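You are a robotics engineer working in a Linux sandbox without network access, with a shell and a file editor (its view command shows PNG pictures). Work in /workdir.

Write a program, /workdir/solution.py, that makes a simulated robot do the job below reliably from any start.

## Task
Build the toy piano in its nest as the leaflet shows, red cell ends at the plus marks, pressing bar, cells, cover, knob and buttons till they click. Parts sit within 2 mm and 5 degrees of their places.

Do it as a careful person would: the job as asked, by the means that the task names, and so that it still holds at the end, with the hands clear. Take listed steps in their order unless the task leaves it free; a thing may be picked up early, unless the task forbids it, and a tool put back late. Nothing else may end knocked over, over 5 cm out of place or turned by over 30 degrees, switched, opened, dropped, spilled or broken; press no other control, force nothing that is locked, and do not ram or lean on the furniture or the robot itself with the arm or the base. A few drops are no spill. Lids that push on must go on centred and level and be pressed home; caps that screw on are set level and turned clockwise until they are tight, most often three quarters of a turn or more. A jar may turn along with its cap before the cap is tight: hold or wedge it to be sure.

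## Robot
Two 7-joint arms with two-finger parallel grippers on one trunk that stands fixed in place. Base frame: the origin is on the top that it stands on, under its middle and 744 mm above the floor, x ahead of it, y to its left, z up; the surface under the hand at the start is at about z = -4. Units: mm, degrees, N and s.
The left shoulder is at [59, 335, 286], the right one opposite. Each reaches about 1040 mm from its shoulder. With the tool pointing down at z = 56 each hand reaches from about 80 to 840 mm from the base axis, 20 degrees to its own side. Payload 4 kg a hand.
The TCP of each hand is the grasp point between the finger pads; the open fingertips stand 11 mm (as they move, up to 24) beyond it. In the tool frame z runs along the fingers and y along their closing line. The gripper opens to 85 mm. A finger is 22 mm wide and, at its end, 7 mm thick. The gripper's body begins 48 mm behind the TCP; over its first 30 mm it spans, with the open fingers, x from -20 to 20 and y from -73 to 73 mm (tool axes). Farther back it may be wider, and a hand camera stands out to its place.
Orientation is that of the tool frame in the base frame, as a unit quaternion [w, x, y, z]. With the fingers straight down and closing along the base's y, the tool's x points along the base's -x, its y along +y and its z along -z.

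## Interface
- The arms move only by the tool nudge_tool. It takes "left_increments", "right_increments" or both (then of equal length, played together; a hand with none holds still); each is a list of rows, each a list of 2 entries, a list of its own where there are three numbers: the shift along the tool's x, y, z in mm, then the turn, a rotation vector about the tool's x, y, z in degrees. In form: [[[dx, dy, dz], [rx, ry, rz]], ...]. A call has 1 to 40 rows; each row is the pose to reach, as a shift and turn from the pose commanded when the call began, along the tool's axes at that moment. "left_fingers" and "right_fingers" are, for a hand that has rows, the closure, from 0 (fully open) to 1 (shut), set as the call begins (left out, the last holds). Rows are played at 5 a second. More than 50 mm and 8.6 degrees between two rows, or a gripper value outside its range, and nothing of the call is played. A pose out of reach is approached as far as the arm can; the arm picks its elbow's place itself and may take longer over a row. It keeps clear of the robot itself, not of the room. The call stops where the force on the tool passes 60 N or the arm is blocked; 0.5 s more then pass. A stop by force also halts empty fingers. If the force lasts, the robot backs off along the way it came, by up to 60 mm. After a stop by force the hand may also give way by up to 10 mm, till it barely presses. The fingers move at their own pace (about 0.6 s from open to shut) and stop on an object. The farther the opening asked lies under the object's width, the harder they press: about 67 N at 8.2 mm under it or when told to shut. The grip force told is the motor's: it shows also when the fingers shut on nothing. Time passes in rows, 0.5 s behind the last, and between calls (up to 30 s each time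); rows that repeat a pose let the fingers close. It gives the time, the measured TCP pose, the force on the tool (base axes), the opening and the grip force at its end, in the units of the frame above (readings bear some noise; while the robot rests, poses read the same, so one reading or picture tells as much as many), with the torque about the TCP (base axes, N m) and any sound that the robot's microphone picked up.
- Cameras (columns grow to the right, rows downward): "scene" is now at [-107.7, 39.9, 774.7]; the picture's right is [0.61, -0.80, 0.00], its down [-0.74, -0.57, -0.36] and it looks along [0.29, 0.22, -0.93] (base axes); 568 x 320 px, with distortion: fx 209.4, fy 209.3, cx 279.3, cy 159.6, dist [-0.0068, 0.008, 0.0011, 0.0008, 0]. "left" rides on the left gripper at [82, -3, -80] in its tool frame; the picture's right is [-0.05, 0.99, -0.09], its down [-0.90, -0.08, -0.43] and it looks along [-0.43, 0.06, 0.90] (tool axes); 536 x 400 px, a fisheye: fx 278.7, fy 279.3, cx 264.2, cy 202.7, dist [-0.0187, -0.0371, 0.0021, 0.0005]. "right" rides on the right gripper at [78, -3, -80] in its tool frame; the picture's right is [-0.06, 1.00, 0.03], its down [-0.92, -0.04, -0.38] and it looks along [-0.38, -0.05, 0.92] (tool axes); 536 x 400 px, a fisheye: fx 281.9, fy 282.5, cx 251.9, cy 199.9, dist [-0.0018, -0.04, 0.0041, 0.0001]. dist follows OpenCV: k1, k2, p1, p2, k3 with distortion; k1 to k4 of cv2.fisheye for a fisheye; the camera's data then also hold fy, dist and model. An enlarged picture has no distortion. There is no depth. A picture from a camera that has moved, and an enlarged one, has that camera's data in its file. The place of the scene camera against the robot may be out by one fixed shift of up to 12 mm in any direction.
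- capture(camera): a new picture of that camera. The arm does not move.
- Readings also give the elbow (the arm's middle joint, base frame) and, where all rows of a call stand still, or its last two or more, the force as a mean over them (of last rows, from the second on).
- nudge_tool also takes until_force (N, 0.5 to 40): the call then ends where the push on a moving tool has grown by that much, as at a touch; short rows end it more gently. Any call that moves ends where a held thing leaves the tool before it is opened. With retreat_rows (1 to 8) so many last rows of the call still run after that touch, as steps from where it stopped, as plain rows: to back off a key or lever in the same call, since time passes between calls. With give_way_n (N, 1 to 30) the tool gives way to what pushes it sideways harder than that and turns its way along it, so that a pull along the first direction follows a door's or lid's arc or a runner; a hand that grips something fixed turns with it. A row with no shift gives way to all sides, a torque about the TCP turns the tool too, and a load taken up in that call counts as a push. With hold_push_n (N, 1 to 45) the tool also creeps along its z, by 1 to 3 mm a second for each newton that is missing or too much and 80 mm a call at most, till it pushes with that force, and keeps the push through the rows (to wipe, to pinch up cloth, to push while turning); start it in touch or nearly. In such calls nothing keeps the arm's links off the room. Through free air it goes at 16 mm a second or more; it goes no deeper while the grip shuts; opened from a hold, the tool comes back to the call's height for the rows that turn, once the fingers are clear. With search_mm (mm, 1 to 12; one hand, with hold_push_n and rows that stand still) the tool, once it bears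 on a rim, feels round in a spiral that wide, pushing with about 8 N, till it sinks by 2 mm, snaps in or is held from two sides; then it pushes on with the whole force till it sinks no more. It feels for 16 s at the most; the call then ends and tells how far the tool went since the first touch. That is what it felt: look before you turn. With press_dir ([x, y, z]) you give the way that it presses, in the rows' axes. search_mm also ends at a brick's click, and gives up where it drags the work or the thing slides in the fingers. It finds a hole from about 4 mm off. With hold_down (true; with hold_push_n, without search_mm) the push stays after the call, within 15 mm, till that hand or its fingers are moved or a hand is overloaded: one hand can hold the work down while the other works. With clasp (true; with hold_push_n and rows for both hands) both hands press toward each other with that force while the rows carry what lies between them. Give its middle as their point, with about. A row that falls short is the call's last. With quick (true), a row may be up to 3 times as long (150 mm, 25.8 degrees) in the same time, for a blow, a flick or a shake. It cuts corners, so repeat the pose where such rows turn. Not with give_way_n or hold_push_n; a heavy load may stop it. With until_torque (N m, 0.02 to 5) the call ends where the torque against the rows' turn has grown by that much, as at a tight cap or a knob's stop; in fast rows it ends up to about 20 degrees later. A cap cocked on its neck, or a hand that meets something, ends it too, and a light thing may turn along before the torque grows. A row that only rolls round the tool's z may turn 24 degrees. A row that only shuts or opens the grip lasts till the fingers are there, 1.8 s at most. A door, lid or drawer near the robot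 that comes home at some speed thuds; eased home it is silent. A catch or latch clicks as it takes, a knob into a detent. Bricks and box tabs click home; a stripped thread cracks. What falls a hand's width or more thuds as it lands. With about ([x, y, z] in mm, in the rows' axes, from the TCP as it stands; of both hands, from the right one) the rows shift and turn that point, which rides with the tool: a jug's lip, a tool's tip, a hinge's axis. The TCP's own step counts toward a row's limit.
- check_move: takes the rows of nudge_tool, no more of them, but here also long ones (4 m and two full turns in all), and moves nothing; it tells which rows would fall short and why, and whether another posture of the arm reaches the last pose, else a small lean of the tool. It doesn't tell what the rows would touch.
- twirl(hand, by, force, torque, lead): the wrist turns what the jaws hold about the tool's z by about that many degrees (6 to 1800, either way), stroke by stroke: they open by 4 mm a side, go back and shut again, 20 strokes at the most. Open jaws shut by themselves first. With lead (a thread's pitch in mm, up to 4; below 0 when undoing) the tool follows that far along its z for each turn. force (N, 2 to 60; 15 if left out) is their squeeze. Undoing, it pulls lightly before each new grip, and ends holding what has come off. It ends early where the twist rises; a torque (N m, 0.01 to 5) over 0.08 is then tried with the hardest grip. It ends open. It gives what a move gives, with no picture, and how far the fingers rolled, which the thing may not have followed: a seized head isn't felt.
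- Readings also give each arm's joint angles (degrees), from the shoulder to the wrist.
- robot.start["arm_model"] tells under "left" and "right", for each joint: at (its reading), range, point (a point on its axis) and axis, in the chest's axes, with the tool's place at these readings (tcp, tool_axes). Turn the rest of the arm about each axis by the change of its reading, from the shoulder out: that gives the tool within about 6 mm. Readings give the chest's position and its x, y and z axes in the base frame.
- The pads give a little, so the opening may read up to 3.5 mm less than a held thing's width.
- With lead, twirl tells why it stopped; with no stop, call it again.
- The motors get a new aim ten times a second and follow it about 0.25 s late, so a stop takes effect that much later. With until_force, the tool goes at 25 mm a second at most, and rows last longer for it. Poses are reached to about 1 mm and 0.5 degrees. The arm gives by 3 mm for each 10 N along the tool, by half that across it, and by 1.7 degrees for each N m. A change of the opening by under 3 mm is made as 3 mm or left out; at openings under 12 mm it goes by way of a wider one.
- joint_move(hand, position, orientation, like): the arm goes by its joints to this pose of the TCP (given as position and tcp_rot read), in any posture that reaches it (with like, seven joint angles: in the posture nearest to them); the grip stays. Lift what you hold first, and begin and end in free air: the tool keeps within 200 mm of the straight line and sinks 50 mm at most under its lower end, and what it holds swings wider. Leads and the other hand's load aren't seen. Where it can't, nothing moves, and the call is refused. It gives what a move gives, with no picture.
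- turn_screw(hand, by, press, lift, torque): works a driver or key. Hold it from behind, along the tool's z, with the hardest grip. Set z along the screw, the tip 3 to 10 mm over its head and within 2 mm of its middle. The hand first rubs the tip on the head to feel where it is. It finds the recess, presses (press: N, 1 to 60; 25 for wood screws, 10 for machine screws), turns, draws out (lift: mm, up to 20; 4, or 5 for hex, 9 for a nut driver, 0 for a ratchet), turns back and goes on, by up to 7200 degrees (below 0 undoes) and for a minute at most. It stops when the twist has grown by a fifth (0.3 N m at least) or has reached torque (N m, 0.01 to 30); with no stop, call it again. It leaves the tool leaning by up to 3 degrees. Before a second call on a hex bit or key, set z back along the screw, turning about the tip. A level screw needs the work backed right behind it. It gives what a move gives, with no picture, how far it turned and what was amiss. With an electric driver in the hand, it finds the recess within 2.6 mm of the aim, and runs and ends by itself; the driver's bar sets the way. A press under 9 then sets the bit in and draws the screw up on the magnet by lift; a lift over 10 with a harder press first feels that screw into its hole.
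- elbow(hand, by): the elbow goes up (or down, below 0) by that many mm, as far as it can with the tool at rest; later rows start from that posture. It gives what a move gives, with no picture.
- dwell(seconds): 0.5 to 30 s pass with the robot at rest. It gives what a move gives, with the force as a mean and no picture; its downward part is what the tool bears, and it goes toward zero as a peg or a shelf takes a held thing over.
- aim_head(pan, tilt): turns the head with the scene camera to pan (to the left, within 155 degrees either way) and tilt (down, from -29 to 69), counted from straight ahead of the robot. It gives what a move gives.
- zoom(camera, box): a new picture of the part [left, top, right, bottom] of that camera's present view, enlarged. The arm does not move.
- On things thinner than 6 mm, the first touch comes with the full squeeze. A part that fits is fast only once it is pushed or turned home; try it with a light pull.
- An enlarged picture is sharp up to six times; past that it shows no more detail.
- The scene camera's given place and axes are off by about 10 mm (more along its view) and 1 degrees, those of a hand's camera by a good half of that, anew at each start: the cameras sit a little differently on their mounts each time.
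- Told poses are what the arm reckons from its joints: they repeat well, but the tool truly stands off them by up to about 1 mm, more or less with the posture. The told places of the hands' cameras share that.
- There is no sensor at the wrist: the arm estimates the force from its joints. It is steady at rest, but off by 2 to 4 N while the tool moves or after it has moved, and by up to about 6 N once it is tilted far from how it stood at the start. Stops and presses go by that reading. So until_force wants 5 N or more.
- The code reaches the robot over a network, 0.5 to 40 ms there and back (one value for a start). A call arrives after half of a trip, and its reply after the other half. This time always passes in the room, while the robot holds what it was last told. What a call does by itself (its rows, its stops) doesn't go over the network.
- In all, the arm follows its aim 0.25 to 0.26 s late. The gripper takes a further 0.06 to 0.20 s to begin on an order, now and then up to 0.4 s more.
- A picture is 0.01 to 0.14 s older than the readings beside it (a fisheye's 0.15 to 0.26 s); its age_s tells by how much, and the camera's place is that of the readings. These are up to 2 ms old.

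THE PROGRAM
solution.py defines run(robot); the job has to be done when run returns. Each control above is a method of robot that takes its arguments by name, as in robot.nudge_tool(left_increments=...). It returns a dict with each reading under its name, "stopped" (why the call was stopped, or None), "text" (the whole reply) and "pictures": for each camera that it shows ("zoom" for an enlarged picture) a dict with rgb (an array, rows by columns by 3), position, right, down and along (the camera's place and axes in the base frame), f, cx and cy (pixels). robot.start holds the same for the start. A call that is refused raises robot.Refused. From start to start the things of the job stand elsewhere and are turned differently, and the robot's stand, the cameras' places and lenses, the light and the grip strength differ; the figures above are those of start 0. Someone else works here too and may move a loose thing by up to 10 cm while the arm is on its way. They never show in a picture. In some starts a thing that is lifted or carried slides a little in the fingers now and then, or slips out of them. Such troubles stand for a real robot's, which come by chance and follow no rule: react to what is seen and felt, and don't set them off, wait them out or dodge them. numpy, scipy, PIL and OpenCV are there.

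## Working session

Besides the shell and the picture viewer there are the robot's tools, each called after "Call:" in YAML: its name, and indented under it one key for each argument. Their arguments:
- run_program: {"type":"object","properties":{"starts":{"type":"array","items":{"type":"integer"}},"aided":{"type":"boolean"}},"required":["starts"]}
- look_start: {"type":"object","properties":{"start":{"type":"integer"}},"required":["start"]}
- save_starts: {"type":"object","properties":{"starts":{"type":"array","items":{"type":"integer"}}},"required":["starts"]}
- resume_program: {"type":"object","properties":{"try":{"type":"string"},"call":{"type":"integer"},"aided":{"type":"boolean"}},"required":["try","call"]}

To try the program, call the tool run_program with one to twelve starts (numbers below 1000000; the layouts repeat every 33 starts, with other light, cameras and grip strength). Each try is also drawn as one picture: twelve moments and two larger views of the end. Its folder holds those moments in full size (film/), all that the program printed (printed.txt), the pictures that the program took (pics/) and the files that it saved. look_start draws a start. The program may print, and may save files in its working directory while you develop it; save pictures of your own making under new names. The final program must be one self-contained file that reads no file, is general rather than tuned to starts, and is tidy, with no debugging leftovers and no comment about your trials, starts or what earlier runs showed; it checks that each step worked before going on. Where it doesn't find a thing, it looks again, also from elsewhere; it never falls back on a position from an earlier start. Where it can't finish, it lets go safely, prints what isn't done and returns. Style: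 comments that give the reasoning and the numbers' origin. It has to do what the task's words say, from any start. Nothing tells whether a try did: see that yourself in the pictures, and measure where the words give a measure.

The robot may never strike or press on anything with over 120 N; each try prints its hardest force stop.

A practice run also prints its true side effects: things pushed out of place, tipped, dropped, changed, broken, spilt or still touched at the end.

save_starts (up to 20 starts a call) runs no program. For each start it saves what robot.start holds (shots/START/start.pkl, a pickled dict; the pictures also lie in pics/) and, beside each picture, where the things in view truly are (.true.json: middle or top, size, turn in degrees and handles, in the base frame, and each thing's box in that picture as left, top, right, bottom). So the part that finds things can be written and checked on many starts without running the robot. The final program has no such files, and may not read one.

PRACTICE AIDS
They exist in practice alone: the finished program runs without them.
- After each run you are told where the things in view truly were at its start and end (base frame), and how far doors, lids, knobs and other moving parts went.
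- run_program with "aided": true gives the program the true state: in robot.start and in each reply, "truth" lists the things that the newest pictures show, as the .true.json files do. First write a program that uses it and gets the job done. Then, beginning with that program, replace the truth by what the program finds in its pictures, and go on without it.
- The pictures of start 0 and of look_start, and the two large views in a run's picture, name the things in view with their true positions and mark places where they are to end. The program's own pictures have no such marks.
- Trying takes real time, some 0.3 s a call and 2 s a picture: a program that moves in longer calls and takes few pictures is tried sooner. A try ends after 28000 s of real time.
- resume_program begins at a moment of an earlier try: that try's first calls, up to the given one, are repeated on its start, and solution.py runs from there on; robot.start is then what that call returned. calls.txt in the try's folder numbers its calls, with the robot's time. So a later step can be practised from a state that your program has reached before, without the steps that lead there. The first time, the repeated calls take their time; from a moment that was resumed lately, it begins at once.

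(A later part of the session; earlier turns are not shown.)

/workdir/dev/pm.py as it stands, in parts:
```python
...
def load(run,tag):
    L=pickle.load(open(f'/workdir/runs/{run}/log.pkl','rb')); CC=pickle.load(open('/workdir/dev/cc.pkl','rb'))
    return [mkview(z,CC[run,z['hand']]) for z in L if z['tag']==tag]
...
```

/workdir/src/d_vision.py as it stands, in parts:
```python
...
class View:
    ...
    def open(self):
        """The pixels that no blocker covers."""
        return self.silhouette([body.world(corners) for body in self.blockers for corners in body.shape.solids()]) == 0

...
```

```bash
cd /workdir && cat src/j_plan.py src/k_search.py src/l_job.py
```

```text
# ---------------------------------------------------------------------------
# Choosing the hand and the grasp.
# ---------------------------------------------------------------------------
TAKE_GAP, LEAVE_GAP = 8.0, 3.5      # how much wider than a part the fingers stand to take it and to let it go
DETOUR = 45                         # the cost of setting a part down on the way and taking it anew


@cache
def grasp_pose(grip, scale, heading, tilt):
    """The TCP in the part's frame. The hand tilts about its closing line, so the pads stay flat on the part."""
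    x, up = (a.ravel() for a in np.meshgrid(span(11, 0.25), np.arange(0, 30, 0.25)))
    pad = np.column_stack([x, 0 * x, fingertip(grip.width * scale) - up])
    rounded = np.hypot(np.maximum(np.abs(x) - 8, 0), np.maximum(3 - up, 0)) <= 3
    pad = apply(hand_pose(heading, tilt), pad[rounded])
    lift = grip.tips * scale - pad[:, 2].min()
    touch = pad[pad[:, 2] + lift < grip.top * scale].mean(0)
    return shift(*(np.array(grip.place) * scale - touch[:2]), lift) @ hand_pose(heading, tilt)


def finger_points(opening):
    """Points all over the last 30 mm of both fingers: the pads, and the links behind them."""
    x, y, up = (a.ravel() for a in np.meshgrid(span(1, 0.25), span(1, 0.2), (0, 4, 7.5, 12.5, 18, 24, 30)))
    pads = np.column_stack([10 * x, np.copysign(opening / 2, y) + 6.6 * y, fingertip(opening) - up])
    links = pads * (0.8, 1, 1) + np.outer(y * np.interp(up, (7.5, 12.5), (4.7, 6.6)), Y)
    return np.vstack([pads, links[up > 7]])


def fingertip_marks(opening):
    """Two slabs just beyond the fingertips, to stand for whatever they have run into."""
    marks = Shape()
    for y in (-opening / 2 - 6.6, opening / 2):
        marks.box((-8, y, fingertip(opening) - 1), (8, y + 6.6, fingertip(opening) + 3), edges=False)
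    return marks


def crowding(T, opening, obstacles):
    """How many of the fingers' points lie in or under these bodies."""
    points = apply(T, finger_points(opening))
    return sum(body.shape.hides(body.local(points), body.local(T[:3, 3] + 1e4 * Z), 0.2).sum() for body in obstacles)


def clutter(view, body, T, opening):
    """The length of the edges (mm) that the view shows beside the body, where the fingertips would come down."""
    tip = fingertip(opening)
    prints = [apply(T, [(x, g * (opening / 2 + y), tip - z) for x in (-11.5, 11.5) for y in (-3, 7.5) for z in (0, 6)])
              for g in (-1, 1)]
    px = view.f / view.project(body.middle)[1]
    own = view.silhouette([body.world(corners) for corners in body.shape.solids()])
    own = cv2.dilate(own, np.ones((int(3 * px) | 1,) * 2))
    return np.count_nonzero(view.steps & (view.silhouette(prints) > own)) / px


@dataclass(frozen=True)
class Manner:
    """How a part sits in a hand."""
    arm: Arm
    grip: Grip
    heading: int
    tilt: int


def holds(arms, kind, body, spare, hindrance):
    """The ways to hold the body, as {manner: (cost, grasp)}, each at its best turn within the part's symmetry.

    A cost of 10 is about as bad as a tilt of 20 degrees. hindrance(T, opening) gives the cost of what is in the way.
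    """
    found = {}
    for grip, back, tilt in itertools.product(kind.grips, (0, 180), (0, 10, -10, 20, -20, 30, 40, 50)):
        if back and kind.repeat < 360:
            continue
        opening = grip.width * body.scale + spare
        for yaw in range(0, 360, kind.repeat):
            grasp = turn(Z * yaw) @ grasp_pose(grip, body.scale, grip.heading + back, tilt)
            T = body.pose @ grasp
            hindered = None
            for arm in arms:
                postures = arm.posture(T), arm.posture(shift(Z * 70) @ T)
                room = arm.room.clearance(arm.balls(T, opening))
                if None in postures or room < -4:
                    continue
                hindered = hindrance(T, opening) if hindered is None else hindered
                joints, strain = postures[0]
                # Tilted backward, the camera comes low and sees the part at a glancing angle.
                cost = (grip.cost + max(tilt ** 2 / 40, -1.5 * tilt) + strain + max(0, abs(joints[6]) - 150)
                        + max(0, 15 - room) + hindered + 3 * arm.parked)
                manner = Manner(arm, grip, grip.heading + back, tilt)
                if manner not in found or cost < found[manner][0]:
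                    found[manner] = (cost, grasp)
    return found


@dataclass
class Carry:
    """One hand takes a part with one grasp and sets it down with another that the part's symmetry makes alike."""
    cost: float
    manner: Manner
    take: np.ndarray
    leave: np.ndarray


def best_carry(start, end, failures):
    """The cheapest manner that both sets of holds share; one that has failed costs more each time."""
    carries = [Carry(start[manner][0] + end[manner][0] + 25 * failures.count(manner), manner,
                     start[manner][1], end[manner][1]) for manner in start if manner in end]
    return min(carries, key=lambda carry: carry.cost, default=Carry(np.inf, None, None, None))


# ---------------------------------------------------------------------------
# Keeping track of what lies where on the table.
# ---------------------------------------------------------------------------
class Table:
    def __init__(self, arms, base, parts):
        self.arms, self.room, self.base, self.parts = arms, arms[0].room, base, parts
        # The bench ends about 620 mm to the left of the base and 370 before it; the wall is 420 behind it.
        grid = np.array(list(itertools.product(span(600, 40), span(360, 40) + 30, [-FLOOR_HEIGHT])))
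        points = apply(base.pose, grid)
        self.points = points[[self.room.clearance(np.append(p, 0)[None]) > -20 for p in points]]
        self.unseen = np.ones(len(self.points))
        self.sightings = {(part.kind, part.hue): [] for part in parts}      # the best first
        self.views = []

    @cached_property
    def lookouts(self):
        """Poses high above the table, each with the points that its camera sees steeply, past the fingers."""
        found = []
        for arm, bearing, radius, spin, tilt in itertools.product(
                self.arms, range(-90, 91, 18), (260, 380, 500, 620), (0, 80, -80, 155, -155), (0, 20)):
            T = arm.charted([bearing, radius, self.room.table + 270, 0, 0, spin]) @ turn(Y * tilt)
            if arm.posture(T) and self.room.clearance(arm.balls(T, WIDE)) > 30:
                camera = T @ arm.mount
                q = apply(inv(camera), self.points)
                ray = unit(self.points - camera[:3, 3])
                found.append((arm, T, (np.abs(q[:, :2]).max(1) < 0.68 * q[:, 2]) & (ray[:, 2] < -0.75)
                              & (ray @ T[:3, 0] > -0.6 * ray @ T[:3, 2])))
        return found

    def survey(self, weights):
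        """Takes the picture that shows most of the weighted, unseen points for the least travel, if there is one."""
        wanted = weights * self.unseen
        arm, T, seen = max(self.lookouts, key=lambda c: c[2] @ wanted / (c[0].effort(c[1]) + 30 + 15 * c[0].parked))
        if seen @ wanted < 0.5:
            return False
        self.lookouts = [c for c in self.lookouts if c[1] is not T]
        with suppress(Setback):
            arm.travel(T, WIDE)
            view = arm.look(apply(arm.pose @ arm.mount, around(Z, 0.78)))
            self.unseen[seen] = 0
            self.views.append(view)
            self.note(view, view.on_level(view.centre - (0, 60), self.room.table), 300)
        return True

    def note(self, view, middle, reach):
        """Looks in the view for the parts that have not yet been seen clearly."""
        waiting = [(part.kind, part.hue) for part in self.parts if not part.seated]
        for kind, hue in dict.fromkeys(waiting):
            known = self.sightings[kind, hue]
            if sum(body.score > 0.75 for body in known) < waiting.count((kind, hue)):
                known += [body for body in spot(view, kind, hue, self.room.table, self.base.scale, middle, reach)
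                          if self.loose(kind, body)]
                known.sort(key=lambda body: -body.score)
                known[:] = [body for i, body in enumerate(known) if all(apart(body, other) > 11 for other in known[:i])]

    def look_about(self, arm, part):
        """A thing that was moved lies within 100 mm; all else may have changed as well."""
        self.unseen[:] = 1
        self.note(arm.look(around(part.body.middle, 110 + part.kind.size / 2)), part.body.middle, 130)

    def loose(self, kind, body):
        """Whether it is neither printed on a leaflet nor built in already."""
        seats = [self.base.world(part.seat[:3, 3]) for part in self.parts if part.seated and part.kind is kind]
        return (self.room.clearance(np.append(body.middle, 0)[None]) > -12
                and all(np.linalg.norm((body.pose[:3, 3] - seat)[:2]) > 18 for seat in seats))

    def forget(self, body):
        """Drops the sightings of anything at the body's place: look-alikes go with the thing itself."""
        lo, hi = body.shape.corners()[[0, -1], :2]
        for known in self.sightings.values():
            known[:] = [other for other in known
                        if np.any(np.abs(body.local(other.middle)[:2] - (lo + hi) / 2) > (hi - lo) / 2 + 5)]

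    def next_sighting(self, part):
        """The likeliest place of the part. If none is known, looks around its last place first, then everywhere."""
        known = self.sightings[part.kind, part.hue]
        for _ in range(3):
            for reach in (130, 300, np.inf):
                near = np.linalg.norm(self.points - (part.body or self.base).middle, axis=1) < reach
                while not (known and known[0].score > 0.4) and self.survey(near):
                    pass
            if known:
                return known.pop(0)
            self.unseen[:] = 1
        raise Lost(f"the {part.name} is nowhere to be seen")

    def neighbours(self, body):
        return [other for known in self.sightings.values() for other in known
                if other.score > 0.6 and 14 < apart(body, other) < 160]

    def free_spots(self, kind):
        """Poses of that kind on bare table between the arms, with room for the fingers, the handiest first."""
        spots = [shift(x, y, self.room.table) for x in range(160, 660, 25) for y in range(-400, 401, 25)]
        spots.sort(key=lambda T: max(abs(np.linalg.norm((T[:3, 3] - arm.shoulder)[:2]) - 440) for arm in self.arms))
        lo, hi = kind.shape.corners()[[0, -1]] * self.base.scale
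        margin = 20 if kind.size < 110 else 10
        patch = np.array(list(itertools.product(*(span((b - a) / 2 + margin, 2) for a, b in zip(lo[:2], hi)), [0])))
        busy = [(view, cv2.dilate(np.uint8(view.steps | (view.chroma() > 0.5) | ~view.open), np.ones((3, 3))))
                for view in self.views]
        for T, yaw in itertools.product(spots, [0] if kind.repeat == ROUND else range(0, kind.repeat, 30)):
            points = apply(T @ turn(Z * yaw), patch)
            if any(view.shows(uv := view.project(points)[0]).all() and not sample(mask, uv[:, None]).any()
                   for view, mask in busy):
                yield T @ turn(Z * yaw) @ shift(-(lo[0] + hi[0]) / 2, -(lo[1] + hi[1]) / 2, -lo[2])


# ---------------------------------------------------------------------------
# The job.
# ---------------------------------------------------------------------------
class Job:
    def __init__(self, robot):
        self.rig = Rig(robot)
        self.arms = [Arm(self.rig, side) for side in ("left", "right")]
        base = base_from_head(self.rig)
        columns = [(*arm.shoulder[:2], 55) for arm in self.arms] + [(-45, 0, 55)]
        self.room = Room(-4, base.pose @ shift(0, 235, -FLOOR_HEIGHT), columns)
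        for arm, other in zip(self.arms, self.arms[::-1]):
            arm.room, arm.other = self.room, other
        # The arm that has the base at the handier distance measures it; the other one then only its own camera.
        first = min(self.arms, key=lambda arm: abs(np.linalg.norm((base.pose[:3, 3] - arm.shoulder)[:2]) - 400))
        base, redness = calibrate(first, base, (40, 40, 12, 5, 0.06), 3)
        self.room.table = base.pose[2, 3] - FLOOR_HEIGHT
        self.room.leaflet = base.pose @ shift(0, 243, -FLOOR_HEIGHT)
        base, more = calibrate(first.other, base, (0.7, 0.7, 0.7, 0.1, 0.001), 2)
        sheet, hues = read_leaflet(self.arms, base)
        self.room.leaflet = flat(*sheet.pose[:2, 3], self.room.table, yaw_of(base.pose))
        self.parts = parts_list(hues, redness + more)
        self.piano = base       # the base with all that is built in so far
        self.table = Table(self.arms, base, self.parts)

    def seat(self, part, piano=None):
        piano = piano or self.piano
        pose = piano.pose @ part.seat
        pose[:3, 3] = piano.world(part.seat[:3, 3])
        return Body(strip_shape() if part.kind is STRIP else part.kind.shape, pose, piano.scale)

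    # Finding -------------------------------------------------------------
    def plan(self, part, view=None):
        """The next carry, and where it ends: None for the seat, else a free spot from which the seat is easier."""
        kind, body = part.kind, part.body
        near = [self.piano] + part.bumps + self.table.neighbours(body)
        start = holds(self.arms, kind, body, TAKE_GAP, lambda T, opening: 12 * np.sqrt(crowding(T, opening, near))
                      + (2 * clutter(view, body, T, opening) if view else 0))
        end = holds(self.arms, kind, self.seat(part).carried(shift(Z * kind.drop)), LEAVE_GAP,
                    lambda T, opening: 40 * np.sqrt(crowding(T, opening, [self.piano])))
        direct = best_carry(start, end, part.failures)
        options = [(direct.cost, direct, None)]
        least = sum(min((cost for cost, _ in ways.values()), default=np.inf) for ways in (start, end))
        if direct.cost > least + DETOUR:
            for pose in itertools.islice(self.table.free_spots(kind), 0, 120, 5):
                there = holds(self.arms, kind, replace(body, pose=pose), TAKE_GAP, lambda T, opening: 0)
                first, second = best_carry(start, there, part.failures), best_carry(there, end, part.failures)
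                options.append((first.cost + second.cost + DETOUR, first, pose))
        cost, carry, pose = min(options, key=lambda option: option[0])
        if cost == np.inf:
            raise Setback("no hand can get at it")
        return carry, pose

    def inspect(self, part):
        """Looks at the part from above, with the hand that is likely to take it, turned about as it will be then."""
        kind, rough = part.kind, part.body
        carry = best_carry(*(holds(self.arms, kind, body, TAKE_GAP, lambda T, opening: 0)
                             for body in (rough, self.seat(part))), part.failures)

        def cost(place):
            arm, T = place
            slant = tilt_of(toward((T @ arm.mount)[:3, 3] - rough.middle))
            if carry.manner and arm is carry.manner.arm:
                return slant + gap(T, rough.pose @ carry.take)[1] / 12
            return slant + arm.effort(T) / 4 + 20

        places = [(arm, T) for arm in self.arms
                  for T in arm.outlooks(rough.middle, 185 + 0.35 * kind.size, 4 + kind.size / 17)]
        if not places:
            raise Setback("no camera can get over it")
        arm, T = min(places, key=cost)
        arm.travel(T, WIDE)
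        view = arm.look(around(rough.middle, kind.size / 2 + 35))
        found = [body for body in spot(view, kind, part.hue, self.room.table, rough.scale, rough.middle, 30)
                 if body.score > 0.35 and self.table.loose(kind, body)]
        if not found:
            self.table.look_about(arm, part)
            raise Setback("it is not where it was seen")
        body = max(found, key=lambda body: body.score - np.linalg.norm(body.middle - rough.middle) / 300)
        part.body = best_fit(kind, body, [view], freedom(kind, 3, 5, 8), widths=(2, 1.2, 0.6, 0.3, 0.2))
        self.table.note(view, rough.middle, kind.size / 2)
        self.table.forget(part.body)
        return view

    # Taking --------------------------------------------------------------
    def take(self, part, carry, above):
        arm, grip, kind, body = carry.manner.arm, carry.manner.grip, part.kind, part.body
        width = grip.width * body.scale
        arm.travel(body.pose @ carry.take, width + TAKE_GAP)
        if arm.feel(shift(Z * (grip.top - grip.tips + 16)) @ body.pose @ carry.take) > 4:
            raise Setback("the hand met something above it")
        # The second picture, at a slant, gives the height.
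        views = [above, arm.look(body.world(body.shape.corners() * 1.1 + np.sign(body.shape.corners()) * 10))]
        body = replace(body, pivot=inv(body.pose) @ shift(body.middle) @ toward(above.eye - body.middle))
        body = fit(body, views, (1, 1, 6, 0, 0, 0, 0), search=(0, 0, span(9, 0.5), 0, 0, 0, 0))
        body = best_fit(kind, centred(body), views, freedom(kind, 1, 1, 3))
        body = fit(body, views[1:], freedom(kind, 0.7, 0.2, 0.3), widths=(0.8, 0.5, 0.3, 0.2))
        if body.score < 0.6:
            raise Setback("it has been moved")
        part.body = body
        T = body.pose @ carry.take
        arm.feel(shift(Z * (grip.top - grip.tips + 5)) @ T)
        if arm.feel(T, 3) > 1.6:
            part.bumps.append(Body(fingertip_marks(arm.opening), arm.pose))
            raise Setback("the fingers met something beside it")
        arm.grip(max(0.0, width - kind.squeeze))
        if not width - 4.5 < arm.opening < width + 3:
            raise Setback(f"the fingers closed to {arm.opening:.1f} mm on a part {width:.1f} mm wide")
        # The pads centre it and square it up; what else the hand was off by stays.
        off = inv(T) @ arm.pose
        off = shift(off[:3, 3] * (1, 0, 1)) @ turn(rotvec(off) * Y)
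        arm.load, arm.held_at = replace(body, pose=inv(carry.leave @ off)), arm.opening

    # Setting down --------------------------------------------------------
    def set_aside(self, part, arm, pose):
        T = pose @ inv(arm.load.pose)
        arm.travel(T)
        arm.feel(shift(Z * 12) @ T)
        arm.feel(shift(Z * -3) @ T, 2)
        part.body = arm.load.carried(arm.pose)
        arm.release(TAKE_GAP)

    def measure(self, part, arm):
        """Finds the held part and the piano in the same pictures, so that the arm's own errors cancel."""
        kind, load = part.kind, arm.load.carried(arm.pose)
        views = arm.look_over(load) + [arm.look(around(self.seat(part).middle, 75))]
        load = replace(load, pivot=inv(arm.load.pose) @ shift(Z * 20))
        load = best_fit(kind, load, views, (2, 0.5, 1, 1, 3, 0 if kind.repeat == ROUND else 1, 0),
                        search=(span(4, 0.5), 0, span(2, 0.5), 0, span(3, 0.5), 0, 0), widths=(0.8, 0.5, 0.3, 0.2))
        if load.score < 0.4:
            raise Setback("it does not sit in the fingers as it was taken")
        arm.load = load.carried(inv(arm.pose))
        return fit(self.piano, views, (0.7, 0.7, 0.5, 0.1, 0.1, 0.15, 0), [load], widths=(0.8, 0.5, 0.3, 0.2))

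    def insert(self, part, arm):
        kind, seat = part.kind, self.seat(part)

        def target(height):
            return shift(Z * height) @ seat.pose @ inv(arm.load.pose)

        def height():
            return arm.pose[2, 3] - target(0)[2, 3]

        arm.travel(target(kind.entry + 20))
        arm.move(target(kind.entry + 20))
        seat = self.seat(part, self.measure(part, arm))
        clicks = self.rig.clicks
        jam = max(kind.drop + 1.5, kind.entry - 3.5)
        for attempt in range(3):
            arm.feel(target(kind.entry + 4))
            seat = self.seat(part, self.measure(part, arm))
            arm.move(target(kind.entry + 2))
            arm.feel(target(kind.drop or -1.5), 2)
            D('DEPTH',part.name,(inv(target(0))@arm.pose)[:3,3],'%.1f'%height(),self.rig.clicks-clicks)
            if height() > jam and attempt:
                arm.press(10, search_mm=3)
            if height() < jam:
                break
            arm.ease()
        for force in (20, 45):
            if kind.clicks and self.rig.clicks == clicks:
                arm.press(force)
                D('DEPTH',part.name,force,'%.1f'%height(),self.rig.clicks-clicks)
        arm.release(LEAVE_GAP)
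        arm.move(arm.aloft(arm.pose), opening=70)
        arm.grip(70)
        views = arm.look_over(seat)
        piano = fit(self.piano, views, (0.7, 0.7, 0.5, 0.1, 0.1, 0.15, 0), [seat], widths=(0.8, 0.5, 0.3, 0.2))
        body = fit(centred(self.seat(part, piano)), views, freedom(kind, 1, 1, 2), [piano])

    def install(self, part):
        known = False
        for _ in range(6):
            carry = None
            try:
                if not known:
                    part.body = self.table.next_sighting(part)
                known = False
                D('TRY',part.name,part.body.middle,'%.2f'%part.body.score)
                above = self.inspect(part)
                known = True
                carry, spot = self.plan(part, above)
                D('PLAN',part.name,carry.manner.arm.side,carry.manner.grip.place,carry.manner.heading,carry.manner.tilt,'%.0f'%carry.cost,None if spot is None else spot[:3,3])
                arm = carry.manner.arm
                self.take(part, carry, above)
                if spot is not None:
                    self.set_aside(part, arm, spot)
                    continue
                self.insert(part, arm)
                part.seated = True
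                self.piano = replace(self.piano, shape=self.piano.shape.joined(self.seat(part).shape, part.seat[:3, 3]))
                self.room.tallest = max(self.room.tallest, self.piano.world(self.piano.shape.corners())[:, 2].max() - self.room.table)
                return
            except Setback as setback:
                print(f"{part.name}: {setback}"); D('SETBACK',part.name,setback)
                if carry:
                    part.failures.append(carry.manner)
                    arm = carry.manner.arm
                    if arm.load:
                        part.body = arm.load.carried(arm.pose)
                        part.body.pose[2, 3] = self.room.table + 10
                    arm.release(LEAVE_GAP)
        raise Lost(part.name)


def run(robot):
    job = Job(robot)
    LOG.append(('base',_conv(job.piano))); D('PARTS',[p.name for p in job.parts],[yaw_of(p.seat) for p in job.parts if p.kind is CELL],job.piano.local(job.room.leaflet[:3,3])*job.piano.scale,job.piano.scale,job.piano.pose[:3,3],yaw_of(job.piano.pose))
    while job.table.unseen.mean() > 0.1 and job.table.survey(1):
        pass
    for part in job.parts:
        job.install(part)
```

```bash
cd /workdir && cat dev/hooks.py dev/lib.py dev/f.py dev/lg.sh dev/s.sh dev/ed.py dev/t4.py dev/t2.py
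```

```text
# ======== dev hooks ========
import pickle as _pk, time as _tm, traceback as _tb, sys as _sys
np.set_printoptions(suppress=True,linewidth=200,precision=2)
LOG=[]; _memo={}; _keep=[]; _OUT=open('dev.txt','w'); RIG=[None]; NV=[0]
def D(*a):
    print('%6.1f'%(RIG[0].readings['time'] if RIG[0] else 0),*a,file=_OUT,flush=True)
def _conv(o):
    if isinstance(o,(Shape,View)):
        if o.__dict__.get('_rec',(0,))[0]!=id(o):
            d={k:v for k,v in o.__dict__.items() if k!='_rec'}
            if isinstance(o,View):
                d={k:v for k,v in d.items() if k in('rgb','f','centre','size','pose','blockers','n','who','time')}; d['rgb']=cv2.imencode('.png',o.rgb)[1].tobytes()
            o._rec=(id(o),{'__c':type(o).__name__,**_conv(d)})
        return o._rec[1]
    if isinstance(o,Body): return {'__c':'Body',**_conv(o.__dict__)}
    if isinstance(o,dict): return {k:_conv(v) for k,v in o.items()}
    if isinstance(o,(list,tuple)): return [_conv(v) for v in o]
    if isinstance(o,np.ndarray): return o.copy()
    return o
def _who(n=2):
    f=_sys._getframe(n); out=[]
    while f and len(out)<3:
        if not f.f_code.co_name.startswith(('<','_')): out.append(f.f_code.co_name)
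        f=f.f_back
    return '<'.join(out)
_look=Arm.look
def _look2(self,*a,**k):
    v=_look(self,*a,**k); v.n=NV[0]; NV[0]+=1; v.who=self.side+' '+_who(); v.time=self.rig.readings['time']; LOG.append(('view',_conv(v),self.rig.readings.get('truth'))); D(' view',v.n,v.who); return v
Arm.look=_look2
_fit=fit
def fit(body,views,doubt,others=(),search=None,**k):
    r=_fit(body,views,doubt,others,search,**k); E=inv(body.pose)@r.pose
    if _who().startswith('pinned_down') or (_who().startswith('best_fit') and len(body.shape.rows)==len(STRIP.shape.rows)): return r
    LOG.append(('fit',_conv(dict(body=body,views=views,doubt=doubt,others=list(others),search=search,**k)),_conv(r),_who()))
    D('  fit#%d'%(len(LOG)-1),_who(),[getattr(v,'n',-1) for v in views],'sc %.2f n %d'%(r.score,r.count),'d',E[:3,3],rotvec(E),'s %.3f'%r.scale); return r
_bf=best_fit
def best_fit(kind,body,views,doubt,others=(),**k):
    r=_bf(kind,body,views,doubt,others,**k); E=inv(body.pose)@r.pose
    if kind is STRIP:
        LOG.append(('fit',_conv(dict(body=replace(body,shape=r.shape),views=views,doubt=doubt,others=list(others),**k)),_conv(r),_who()))
        D('  fit#%d'%(len(LOG)-1),_who(),[getattr(v,'n',-1) for v in views],'sc %.2f n %d'%(r.score,r.count),'d',E[:3,3],rotvec(E),'curl',[c for c in range(-60,30) if strip_shape(c) is r.shape])
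    return r
_spot=spot
def spot(view,kind,hue,*a,**k):
    r=_spot(view,kind,hue,*a,**k)
    if r: D('  spot',view.n,kind.name,hue,' '.join('%.2f%s'%(b.score,b.middle[:2].round().astype(int)) for b in r))
    return r
_call=Rig.call
def _call2(self,name,**a):
    RIG[0]=self
    try: r=_call(self,name,**a)
    except Setback as e: D('REFUSED',e); raise
    self.n=getattr(self,'n',0)+1
    if name in('nudge_tool','joint_move','elbow'):
        h=a.get('hand') or ('left' if 'left_increments' in a else 'right')
        extra={k:v for k,v in r.items() if 'joints allow' not in k and 'stops so far' not in k and not k.startswith(('left_','right_','chest','head')) and k not in('text','time','pictures','truth','stopped')}
        D('   c%d'%self.n,name[:5],h[0],_who(3),len(a.get(h+'_increments',[])),{k:np.round(v,2).tolist() for k,v in a.items() if not k.endswith(('increments','fingers')) and name=='nudge_tool'} or '','p',r[h+'_position'],'F',r[h+'_ft_force'],'o',r[h+'_opening'],r[h+'_grip_force'],'q',np.round(r[h+'_joint angles']).astype(int).tolist(),('STOP '+str(r['stopped'])) if r['stopped'] else '',extra or '')
    return r
Rig.call=_call2
_print=print
_run=run
def run(robot):
    t=_tm.process_time()
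    try: _run(robot)
    except BaseException: D(_tb.format_exc()); _print(_tb.format_exc().splitlines()[-1])
    finally:
        _pk.dump(LOG,open('log.pkl','wb')); D('END cpu %.0f'%(_tm.process_time()-t),'views',NV[0])
import glob,pickle,sys,time,json
exec(''.join(open(f).read() for f in sorted(glob.glob('/workdir/src/*.py'))))
np.set_printoptions(suppress=True,linewidth=170,precision=2)
def draw(v,bodies,sc=1.0,others=(),flip=True,text=''):
    im=cv2.resize(v.rgb[:,:,::-1],None,fx=sc,fy=sc,interpolation=cv2.INTER_CUBIC if sc>=1 else cv2.INTER_AREA)
    for b in bodies:
        e=visible_edges(b,v,others)
        if len(e.index)<1: continue
        find_edges(e,1); m,w=nearest_edges(e,np.zeros(len(e.uv)),.2)
        for u,k in zip(e.uv,w): cv2.circle(im,tuple(int(round(((x+.5)*sc-.5)*8)) for x in u),5,(0,255,0) if k>.15 else (0,0,255),-1,cv2.LINE_AA,3)
    if flip: im=im[::-1,::-1].copy()
    cv2.putText(im,text,(3,14),0,0.5,(0,255,255),1); return im
def mont(name,ims,cols):
    ims=list(ims); H=max(i.shape[0] for i in ims);W=max(i.shape[1] for i in ims)
    ims=[cv2.copyMakeBorder(i,0,H-i.shape[0],0,W-i.shape[1],0) for i in ims]
    while len(ims)%cols: ims.append(ims[0]*0)
    cv2.imwrite('/workdir/v/'+name+'.png',np.vstack([np.hstack(ims[i:i+cols]) for i in range(0,len(ims),cols)]))
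def truth(s): return json.load(open(f'/workdir/shots/{s%33}/pics/000_scene.true.json'))['things']
SC=np.load('/workdir/dev/scales.npy')
def rundir(s): return sorted(glob.glob(f'/workdir/runs/*_start{s}'))[-1] if isinstance(s,int) else '/workdir/runs/'+s
def loadlog(s):
    memo={}
    def un(o):
        if isinstance(o,dict):
            if '__c' not in o: return {k:un(v) for k,v in o.items()}
            if id(o) not in memo:
                d={k:un(v) for k,v in o.items() if k!='__c'}
                if o['__c']=='View':
                    x=View(dict(rgb=cv2.imdecode(np.frombuffer(d.pop('rgb'),np.uint8),1),f=d['f'],cx=d['centre'][0],cy=d['centre'][1]),d['pose'],d['blockers'])
                else: x=object.__new__(globals()[o['__c']])
                x.__dict__.update(d); memo[id(o)]=x
            return memo[id(o)]
        if isinstance(o,(list,tuple)): return [un(v) for v in o]
        return o
    raw=pickle.load(open(rundir(s)+'/log.pkl','rb')); return un(raw)
def views(L,who=''): return [e[1] for e in L if e[0]=='view' and who in e[1].who]
class LazyLog:
    def __init__(s,r): s.raw=pickle.load(open(rundir(r)+'/log.pkl','rb')); s.memo={}
    def un(s,o):
        if isinstance(o,dict):
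            if '__c' not in o: return {k:s.un(v) for k,v in o.items()}
            if id(o) not in s.memo:
                d={k:s.un(v) for k,v in o.items() if k!='__c'}
                if o['__c']=='View': x=View(dict(rgb=cv2.imdecode(np.frombuffer(d.pop('rgb'),np.uint8),1),f=d['f'],cx=d['centre'][0],cy=d['centre'][1]),d['pose'],d['blockers'])
                else: x=object.__new__(globals()[o['__c']])
                x.__dict__.update(d); s.memo[id(o)]=x
            return s.memo[id(o)]
        if isinstance(o,(list,tuple)): return [s.un(v) for v in o]
        return o
    def __getitem__(s,i): return s.un(s.raw[i])
    def ev(s,n): return [e for e in s.raw if e[0]=='view' and e[1]['n']==n][0]
    def view(s,n): return s.un(s.ev(n)[1])
    def truth(s,n,name=''): return [t for t in s.ev(n)[2] or [] if name in t['name']]
    def ns(s,who): return [e[1]['n'] for e in s.raw if e[0]=='view' and who in e[1]['who']]
    @property
    def base(s): return s.un([e for e in s.raw if e[0]=='base'][0][1])
# f.py run cols scale item... ; item = fN (fit, all views) | fN.k (k-th view) | vN (view)
exec(open('/workdir/dev/lib.py').read())
s=sys.argv[1]; L=LazyLog(int(s) if s.isdigit() else s); ims=[]; sc=float(sys.argv[3])
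for it in sys.argv[4:]:
    if it[0]=='v': ims.append(draw(L.view(int(it[1:])),[],sc,text=it))
    else:
        n,*k=map(int,it[1:].split('.')); _,a,r,who=L[n]
        for i,v in enumerate(a['views']):
            if not k or i in k: ims.append(draw(v,[r],sc,a['others'],text=f'{it} v{v.n} {r.score:.2f}'))
mont('a',ims,int(sys.argv[2]))
#!/bin/sh
# lg.sh start t0 t1 [grep pattern]
case $1 in *_*) f=/workdir/runs/$1/dev.txt;; *) f=$(ls -d /workdir/runs/*_start$1 | tail -1)/dev.txt;; esac
awk -v a=$2 -v b=$3 '$1>=a && $1<=b' $f | grep -E "${4:-.}" | sed -E 's/ q \[[^]]*\]//; s/nudge //; s/<install[<a-z_]*//; s/play<//; s/ +/ /g; s/\[ /[/g; s/, /,/g' | cut -c1-${W:-190} | head -${N:-50}
#!/bin/sh
# summary of the newest runs: s.sh NNN [pattern]
for d in /workdir/runs/$1_*; do echo "== $d $(grep END $d/dev.txt)"; grep -E "${2:-SETBACK|Error|Lost}" $d/dev.txt | sed -E 's/ +/ /g' | cut -c1-${W:-130} | head -${N:-12}; done
def sub(p,*pairs):
    p='/workdir/'+(p if '/' in p else 'src/'+p); s=open(p).read()
    for a,b in zip(pairs[::2],pairs[1::2]):
        if '.....' in a:
            x,y=a.split('.....'); assert s.count(x)==1,(p,x,s.count(x)); i=s.index(x); j=s.index(y,i+len(x)) if y else len(s); s=s[:i]+b+s[j:]
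        else:
            assert s.count(a)==1,(p,a,s.count(a)); s=s.replace(a,b)
    open(p,'w').write(s)
# t4.py run kind hue views... : score parts
exec(open('/workdir/dev/lib.py').read())
s=sys.argv[1]; L=LazyLog(int(s) if s.isdigit() else s); B=L.base; tz=B.pose[2,3]-10.6; ims=[]
for it in sys.argv[2:]:
    k,n=it.split(':')[:2]; kind=globals()[k.upper()]; v=L.view(int(n)); hue=int((it.split(':')+[0])[2])
    t=[t for t in L.truth(int(n)) if t['name'].endswith(kind.name)]
    mid=min([np.array(x['centre']) for x in t],key=lambda c:np.linalg.norm(v.project(c)[0]-268)) if t else v.on_level((268,268),tz)
    R=[r for r in outlines(v,kind,hue,tz,B.scale,mid,30) if np.linalg.norm(r.middle-mid)<45]
    b=None
    for r in R[:2][::-1]:
        b=pinned_down(kind,r,v); print(it,'rough %.2f'%r.score,(r.middle-mid).round(),'fit*ends %.2f fit %.2f pur %.2f'%(b.score,fit(b,[v],(.1,.1,0,0,0,0,0)).score,purity(v,kind,hue,b)),(b.middle-mid).round(),'%.3f'%(b.scale/B.scale))
    ims.append(draw(v,[b] if b else [],0.85,text=it))
mont('a',ims,3)
exec(open('/workdir/dev/lib.py').read())
K=dict(board=(BOARD,[0]),strip=(STRIP,[0]),bar=(BAR,[0]),key=(KEY,HUES.values()),speaker=(SPEAKER,[0]),cell=(CELL,[0]),cover=(COVER,[0]))
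for s in sys.argv[2:]:
    L=LazyLog(int(s) if s.isdigit() else s); B=L.base; tz=B.pose[2,3]-10.6; V=[L.view(n) for n in L.ns('survey<run')]
    T={(t['name'],tuple(t['centre'])):t for n in range(V[-1].n+1) for t in L.truth(n)}.values()
    for kind,hues in [K[k] for k in sys.argv[1].split(',')]:
        t0=time.time(); good=[];bad=[]
        for v in V:
            for b in [b for h in hues for b in spot(v,kind,h,tz,B.scale,v.on_level(v.centre-(0,60),tz),300)]:
                d=[b.middle-t['centre'] for t in T if t['name'].endswith(kind.name)]
                d=min(d,key=np.linalg.norm) if d else b.middle; e=np.linalg.norm(d[:2])
                (good if e<15 else bad).append('%.2f'%(b.score)+('/%d'%e if e<15 else 'v%d'%v.n+str(B.local(b.middle)[:2].round().astype(int))))
        print(s,kind.name,'%.1fs'%((time.time()-t0)/len(V)),'GOOD',' '.join(sorted(good)[:14]),' BAD',' '.join(sorted(bad)[::-1][:4]))
```

```bash
cd /workdir && cut -c1-220 dev/x2.py | head -40; ls runs/012_start4 runs/012_start5 runs/013_start2; du -sh runs; df -h /workdir | tail -1; grep -n "SETBACK" runs/012_start4/dev.txt | head -5; head -3 runs/012_start4/calls.txt | cut -c1-200
```

```text
DEEP,SQ=3,3
def run(robot):
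    rig=Rig(robot)
    def go(rows,**k): return rig.call('nudge_tool',right_increments=[[list(map(float,x)),[0,0,0]] for x in rows],**k)
    R=Rotation.from_quat(np.roll(robot.start['right_tcp_rot'],-1)).as_matrix()
    def see():
        r=rig.call('zoom',camera='right',box=[110,130,390,400]); t=[t for t in r['truth'] if t['name']=='contact board']
        D('X',[(np.array(t['centre'])-rig.readings['right_position'],t['tilt'],t['yaw']) for t in t],rig.readings['right_opening'],rig.readings['right_grip_force'])
    go([(0,0,DEEP)]*2); go([(0,0,0)]*3,right_fingers=1-(21.2-SQ)/WIDE); see()
    go([R.T@(0,0,z) for z in (17,34,51)]); see()
    for i in range(10): go([R.T@(-20,0,0)]); see()
    for i in range(3):
        for g in (1,-1): go([R.T@(g*30*k,0,0) for k in range(1,7)]); see()
runs/012_start4:
calls.txt
dev.txt
film
film.png
log.pkl
pics
printed.txt
solution.py

runs/012_start5:
calls.txt
dev.txt
film
film.png
pics
printed.txt
solution.py

runs/013_start2:
calls.txt
dev.txt
film
film.png
log.pkl
pics
printed.txt
solution.py
1.4G	runs
/dev/vda        252G  2.9G   79G   4% /
111: 158.1 SETBACK contact board it does not sit in the fingers as it was taken
120: 168.6 SETBACK contact board it is not where it was seen
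182: 223.2 SETBACK dome strip it slipped out of the fingers
191: 239.6 SETBACK dome strip it is not where it was seen
1 4.1 s nudge_tool
2 8.0 s nudge_tool
3 10.9 s nudge_tool
```

```bash
cd /workdir && dev/lg.sh 012_start4 210 245 "view|SETB|c10[0-9]"; ls runs/012_start5/pics | head -0; grep -E "SETBACK|view" runs/012_start5/dev.txt | grep -A3 -m1 slipped | cut -c1-100;  grep -E "SETBACK|view" runs/012_start2/dev.txt | grep -A3 -m1 slipped | cut -c1-100; ls runs/012_start2/pics | sed -n 1,12p
```

```text
 216.1 c100 l move<feel<take 7 {'until_force': 8} p [532.3,146.2,50.0] F [-0.1,0.5,1.8] o 24.5 0.0 
 216.1 view 36 left take
 218.1 c102 l move<feel<take 5 {'until_force': 8} p [532.0,146.0,38.5] F [-0.5,1.1,0.4] o 24.5 0.1 
 219.6 c103 l move<feel<take 5 {'until_force': 8} p [532.8,146.2,29.9] F [-1.3,-0.2,0.8] o 24.5 0.0 
 221.1 c104 l grip<take 3 p [532.8,146.1,30.3] F [-2.0,0.5,1.3] o 16.3 29.5 
 223.2 c105 l fly<travel<insert 14 p [374.9,160.7,88.6] F [0.9,-0.3,1.3] o 11.9 0.0 STOP stopped in row 8 (left hand): the held thing left the tool; the commanded pose is now the measured on
 223.2 SETBACK dome strip it slipped out of the fingers
 224.3 c106 l grip<release 3 p [375.0,160.6,88.6] F [1.5,-1.3,0.3] o 15.0 0.1 
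 225.6 c107 l release 4 p [374.8,160.6,114.3] F [1.9,0.7,1.4] o 15.0 0.0 
 230.4 c108 l fly<park<travel 21 p [169.4,630.1,310.1] F [0.4,-0.9,2.6] o 15.0 0.1 
 235.1 c109 r fly<travel<inspect 17 p [505.8,-328.1,236.9] F [0.5,-1.2,0.7] o 85.3 0.1 
 239.6 view 37 right inspect
 239.6 view 38 right look_about<inspect
 239.6 SETBACK dome strip it is not where it was seen
 243.9 view 39 right survey<next_sighting
 251.2 SETBACK dome strip it slipped out of the fingers
 256.6  view 42 left inspect<install<run
 256.6  view 43 left look_about<inspect<install
 256.6 SETBACK dome strip it is not where it was seen
 149.9 SETBACK contact board it slipped out of the fingers
 166.4  view 22 left inspect<install<run
 166.4  view 23 left look_about<inspect<install
 166.4 SETBACK contact board it is not where it was seen
000_left.json
000_left.png
000_right.json
000_right.png
000_scene.json
000_scene.png
005_zoom.json
005_zoom.png
009_zoom.json
009_zoom.png
012_zoom.json
012_zoom.png
```

```bash
cd /workdir && cat > /tmp/m.py <<'E'
import cv2,glob,numpy as np
def z(r,n):
    f=sorted(glob.glob(f'runs/{r}/pics/*_zoom.png'),key=lambda p:int(p.split('/')[-1].split('_')[0]))[n]; return cv2.imread(f)[::-1,::-1]
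ims=[z('012_start2',22),z('012_start5',42),z('012_start4',39),z('012_start22',122),z('012_start4',35),z('012_start4',36)]
cv2.imwrite('v/a.png',np.vstack([np.hstack(ims[:3]),np.hstack(ims[3:])]))
E
python /tmp/m.py
```

```text
(no output)
```

View /workdir/v/a.png

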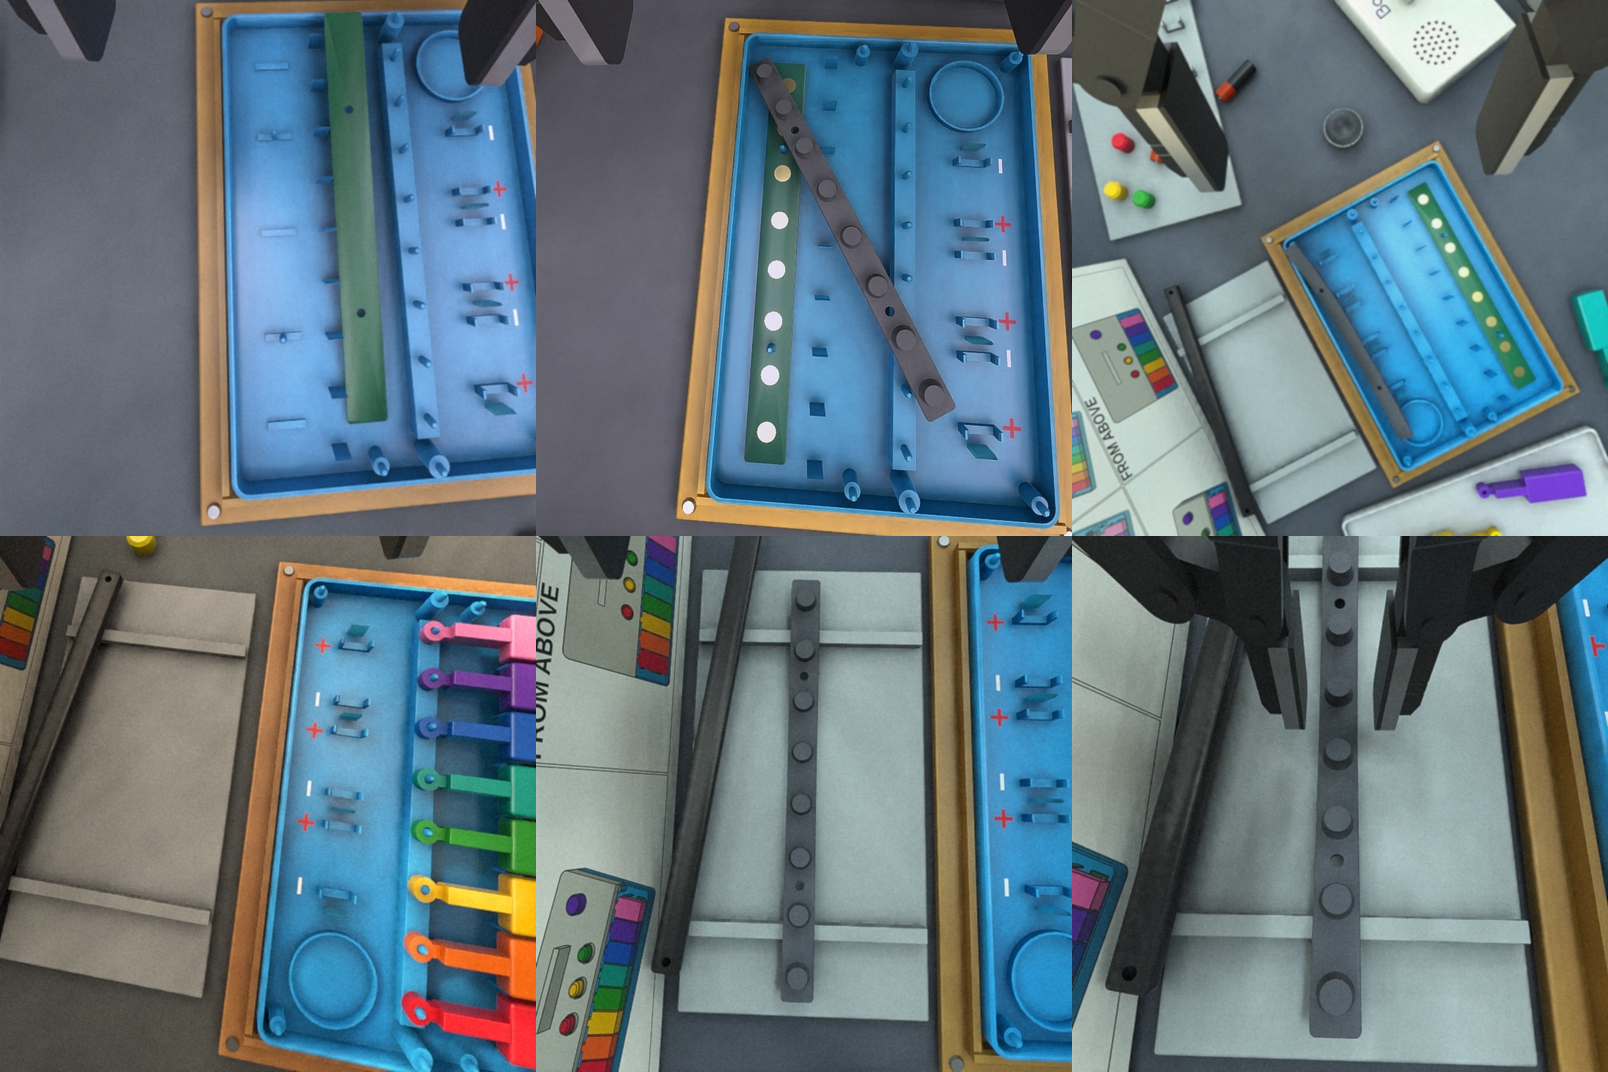

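```bash
cd /workdir && ls shots | tr '\n' ' '; python - <<'E'
import glob,json,collections
c=collections.defaultdict(list)
for f in glob.glob('shots/*/pics/000_scene.true.json'):
    for t in json.load(open(f))['things']:
        c[t['name'].split()[-1] if not t['name'].split()[-1].isdigit() else t['name']].append(t.get('tilt',0))
for k,v in c.items(): print(k,len(v),sorted(round(x or 0) for x in v)[-4:],end='; ')
print(t)
E
grep -E "DEPTH|PLAN" runs/012_start19/dev.txt | tail -32 | sed -E 's/ +/ /g' | cut -c1-100;  grep -E "grip<take" runs/012_start19/dev.txt runs/012_start7/dev.txt | sed -E 's/.* o ([0-9.]+ [0-9.]+).*/\1/' | tr '\n' ';'
```

```text
0 1 10 1000 11 12 13 14 15 16 17 18 19 2 20 21 22 23 24 25 26 27 28 29 3 30 31 32 33 34 35 4 46 49 5 54 57 6 64 65 66 67 68 7 79 8 82 87 9 90 97 98 99 board 53 [0, 0, 0, 0]; strip 53 [0, 0, 0, 0]; key 424 [0, 0, 0, 0]; speaker 53 [14, 14, 14, 14]; bar 53 [4, 5, 5, 6]; cell 159 [146, 146, 150, 154]; cover 53 [0, 0, 0, 0]; {'name': 'piano cover', 'centre': [248.0, -384.0, 20.0], 'size': [256.0, 112.0, 47.0], 'yaw': -86.0, 'tilt': 0, 'foot_top_z': [-3.0, 44.0], 'box': [343, 131, 423, 174]}
 524.3 DEPTH key bar 20 -0.1 1
 604.0 PLAN speaker left (0, 0) 0 0 0 None
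 630.6 DEPTH speaker [ 0.83 0.11 -3.61] 3.6 0
 643.5 PLAN cell 1 left (-20, 0) 0 10 69 None
 670.6 DEPTH cell 1 [ 0.03 -0.39 -3.07] 3.0 0
 672.5 DEPTH cell 1 20 2.7 0
 674.3 DEPTH cell 1 45 2.3 0
 687.8 PLAN cell 2 left (0, 0) 0 0 0 None
 713.2 DEPTH cell 2 [-0.5 -0.39 -3.21] 3.2 0
 715.1 DEPTH cell 2 20 -0.9 1
 726.5 PLAN cell 3 left (0, 0) 0 0 0 None
 749.4 DEPTH cell 3 [-0.59 -0.28 -3.6 ] 3.6 0
 751.3 DEPTH cell 3 20 -0.8 1
 762.7 PLAN cover left (0, 9.3) 0 0 0 None
 789.8 DEPTH cover [-0.25 -0.59 -1.28] 1.3 0
 791.6 DEPTH cover 20 1.0 0
 793.5 DEPTH cover 45 -7.5 1
 807.2 PLAN purple knob left (0, 0) 0 0 0 None
 836.1 DEPTH purple knob [-0.04 0.08 -0.51] 0.5 0
 838.0 DEPTH purple knob 20 -0.6 1
 850.6 PLAN red button left (0, 0) 0 0 0 None
 875.4 DEPTH red button [-0.55 -0.14 -0.63] 0.6 0
 877.3 DEPTH red button 20 -0.5 0
 879.1 DEPTH red button 45 -2.8 0
 892.0 PLAN yellow button left (0, 0) 0 0 0 None
 916.6 DEPTH yellow button [-0.83 -0.17 -0.54] 0.5 0
 918.5 DEPTH yellow button 20 -0.2 0
 920.4 DEPTH yellow button 45 -3.2 0
 933.1 PLAN green button left (0, 0) 0 0 0 None
 958.4 DEPTH green button [-0.85 -0.07 -0.24] 0.2 0
 960.2 DEPTH green button 20 -1.0 0
 962.1 DEPTH green button 45 -3.3 0
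20.7 17.9;15.0 6.6;7.5 22.9;7.5 22.8;7.5 22.7;7.5 22.8;7.5 23.1;7.5 22.6;7.5 23.1;7.5 23.0;13.6 19.8;37.1 17.6;13.6 18.7;13.3 19.5;13.3 17.2;9.5 23.0;25.5 23.7;16.7 16.2;16.7 17.5;16.7 16.7;20.9 18.3;14.8 9.3;7.6 24.5;7.6 23.7;7.6 23.9;7.6 24.2;7.6 23.5;7.6 23.9;7.6 23.6;7.6 23.6;13.1 20.0;37.6 18.2;13.7 16.5;13.7 19.6;13.1 20.3;9.5 23.5;24.5 20.1;16.7 18.5;16.7 17.2;16.7 18.3;
```

```bash
cd /workdir && dev/lg.sh 012_start19 855 884 " c[0-9]"; dev/lg.sh 012_start19 648 680 " c[0-9]"; grep -E "view .*measure" runs/012_start19/dev.txt | awk '$1>655 && $1<680' | cut -c1-60;  grep -E "view .*insert" runs/012_start19/dev.txt | awk '$1>672 && $1<685' | cut -c1-60
```

```text
 857.1 c498 l move<feel<take 10 {'until_force': 8} p [465.6,-60.6,56.8] F [-0.5,-0.6,-0.2] o 25.2 0.0 
 859.0 c500 l move<feel<take 5 {'until_force': 8} p [465.3,-60.8,46.6] F [0.0,-0.5,0.6] o 25.2 0.2 
 860.9 c501 l move<feel<take 6 {'until_force': 8} p [464.6,-60.6,35.8] F [-0.2,-1.1,0.1] o 25.2 0.1 
 862.5 c502 l grip<take 3 p [464.6,-60.7,36.0] F [-0.2,-1.1,0.1] o 16.7 16.2 
 867.6 c503 l fly<travel<insert 22 p [337.5,308.4,112.2] F [-1.1,-1.4,0.2] o 16.7 17.0 
 868.9 c504 l move<insert 3 p [336.9,307.8,102.3] F [-1.7,-1.6,0.0] o 16.7 16.4 
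 871.5 c507 l move<feel<insert 6 {'until_force': 8} p [337.9,307.2,87.3] F [-1.2,0.7,0.8] o 16.7 16.6 
 873.5 c510 l move<insert 3 p [338.3,307.0,85.8] F [-0.7,-0.2,0.6] o 16.7 16.5 
 875.4 c511 l move<feel<insert 7 {'until_force': 8} p [338.4,307.3,78.0] F [0.1,-0.7,1.2] o 16.7 16.8 STOP stopped in row 6 (left hand): the force on the tool changed by as much as was asked
 877.3 c512 l press<insert 6 {'hold_push_n': 20,'press_dir': [0.01,-0.0,1.0]} p [338.9,307.2,76.9] F [-3.5,0.2,19.6] o 16.7 16.9 
 879.1 c513 l press<insert 6 {'hold_push_n': 45,'press_dir': [0.0,-0.0,1.0]} p [338.8,307.4,74.6] F [-6.8,0.6,45.6] o 16.7 17.4 
 880.4 c514 l move<ease<release 3 p [338.8,307.3,74.9] F [-1.8,0.6,10.9] o 16.7 16.7 
 882.3 c515 l grip<release<insert 3 p [338.8,307.3,74.9] F [-1.0,-1.2,0.2] o 20.1 0.1 
 883.8 c516 l release<insert 4 p [338.8,306.9,96.8] F [0.3,-0.6,0.1] o 20.1 0.2 
 650.1 c371 l fly<travel<take 8 p [428.0,-48.0,72.9] F [-1.0,-0.4,0.4] o 21.1 0.2 
 652.0 c372 l move<feel<take 6 {'until_force': 8} p [427.0,-48.7,54.2] F [-0.1,-0.6,0.4] o 21.1 0.0 
 654.0 c374 l move<feel<take 5 {'until_force': 8} p [427.8,-47.8,44.8] F [0.3,-0.2,-0.7] o 21.1 0.0 
 656.1 c375 l move<feel<take 7 {'until_force': 8} p [427.8,-48.3,32.3] F [0.8,0.2,0.2] o 21.1 0.0 
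 657.8 c376 l grip<take 3 p [427.8,-48.4,32.5] F [0.8,-0.1,0.6] o 13.6 18.7 
 662.3 c377 l fly<travel<insert 19 p [391.0,320.4,91.2] F [0.2,-1.6,-0.2] o 13.6 19.1 
 663.6 c378 l move<insert 3 p [391.5,320.5,73.0] F [0.0,-1.3,-0.1] o 13.6 19.0 
 666.2 c381 l move<feel<insert 6 {'until_force': 8} p [390.6,320.2,58.2] F [-0.8,-1.4,-0.7] o 13.6 18.8 
 668.1 c384 l move<insert 3 p [391.1,320.2,54.9] F [-0.3,-0.5,0.6] o 13.6 19.0 
 670.6 c385 l move<feel<insert 10 {'until_force': 8} p [391.5,320.5,44.3] F [-1.0,-1.2,0.0] o 13.6 18.7 STOP stopped in row 9 (left hand): the force on the tool changed by as much as was ask
 672.5 c386 l press<insert 6 {'hold_push_n': 20,'press_dir': [-0.17,0.0,0.99]} p [391.6,320.5,44.0] F [-4.1,-0.4,18.4] o 13.6 18.4 
 674.3 c387 l press<insert 6 {'hold_push_n': 45,'press_dir': [-0.17,0.01,0.99]} p [391.7,320.2,43.6] F [-7.9,-0.6,44.9] o 13.6 18.8 
 675.6 c388 l move<ease<release 3 p [391.7,320.1,44.0] F [-3.4,-0.3,13.7] o 13.6 18.5 
 677.5 c389 l grip<release<insert 3 p [391.5,320.2,44.1] F [-0.9,-0.2,-0.4] o 17.7 0.0 
 679.0 c390 l release<insert 4 p [391.1,320.3,62.9] F [-0.9,-0.5,0.0] o 17.7 0.0 
 663.6  view 140 left look_over<measure<insert
 663.6  view 141 left measure<insert<install
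 666.2  view 142 left look_over<measure<insert
 666.2  view 143 left measure<insert<install
 682.1  view 144 left look_over<insert<install
```

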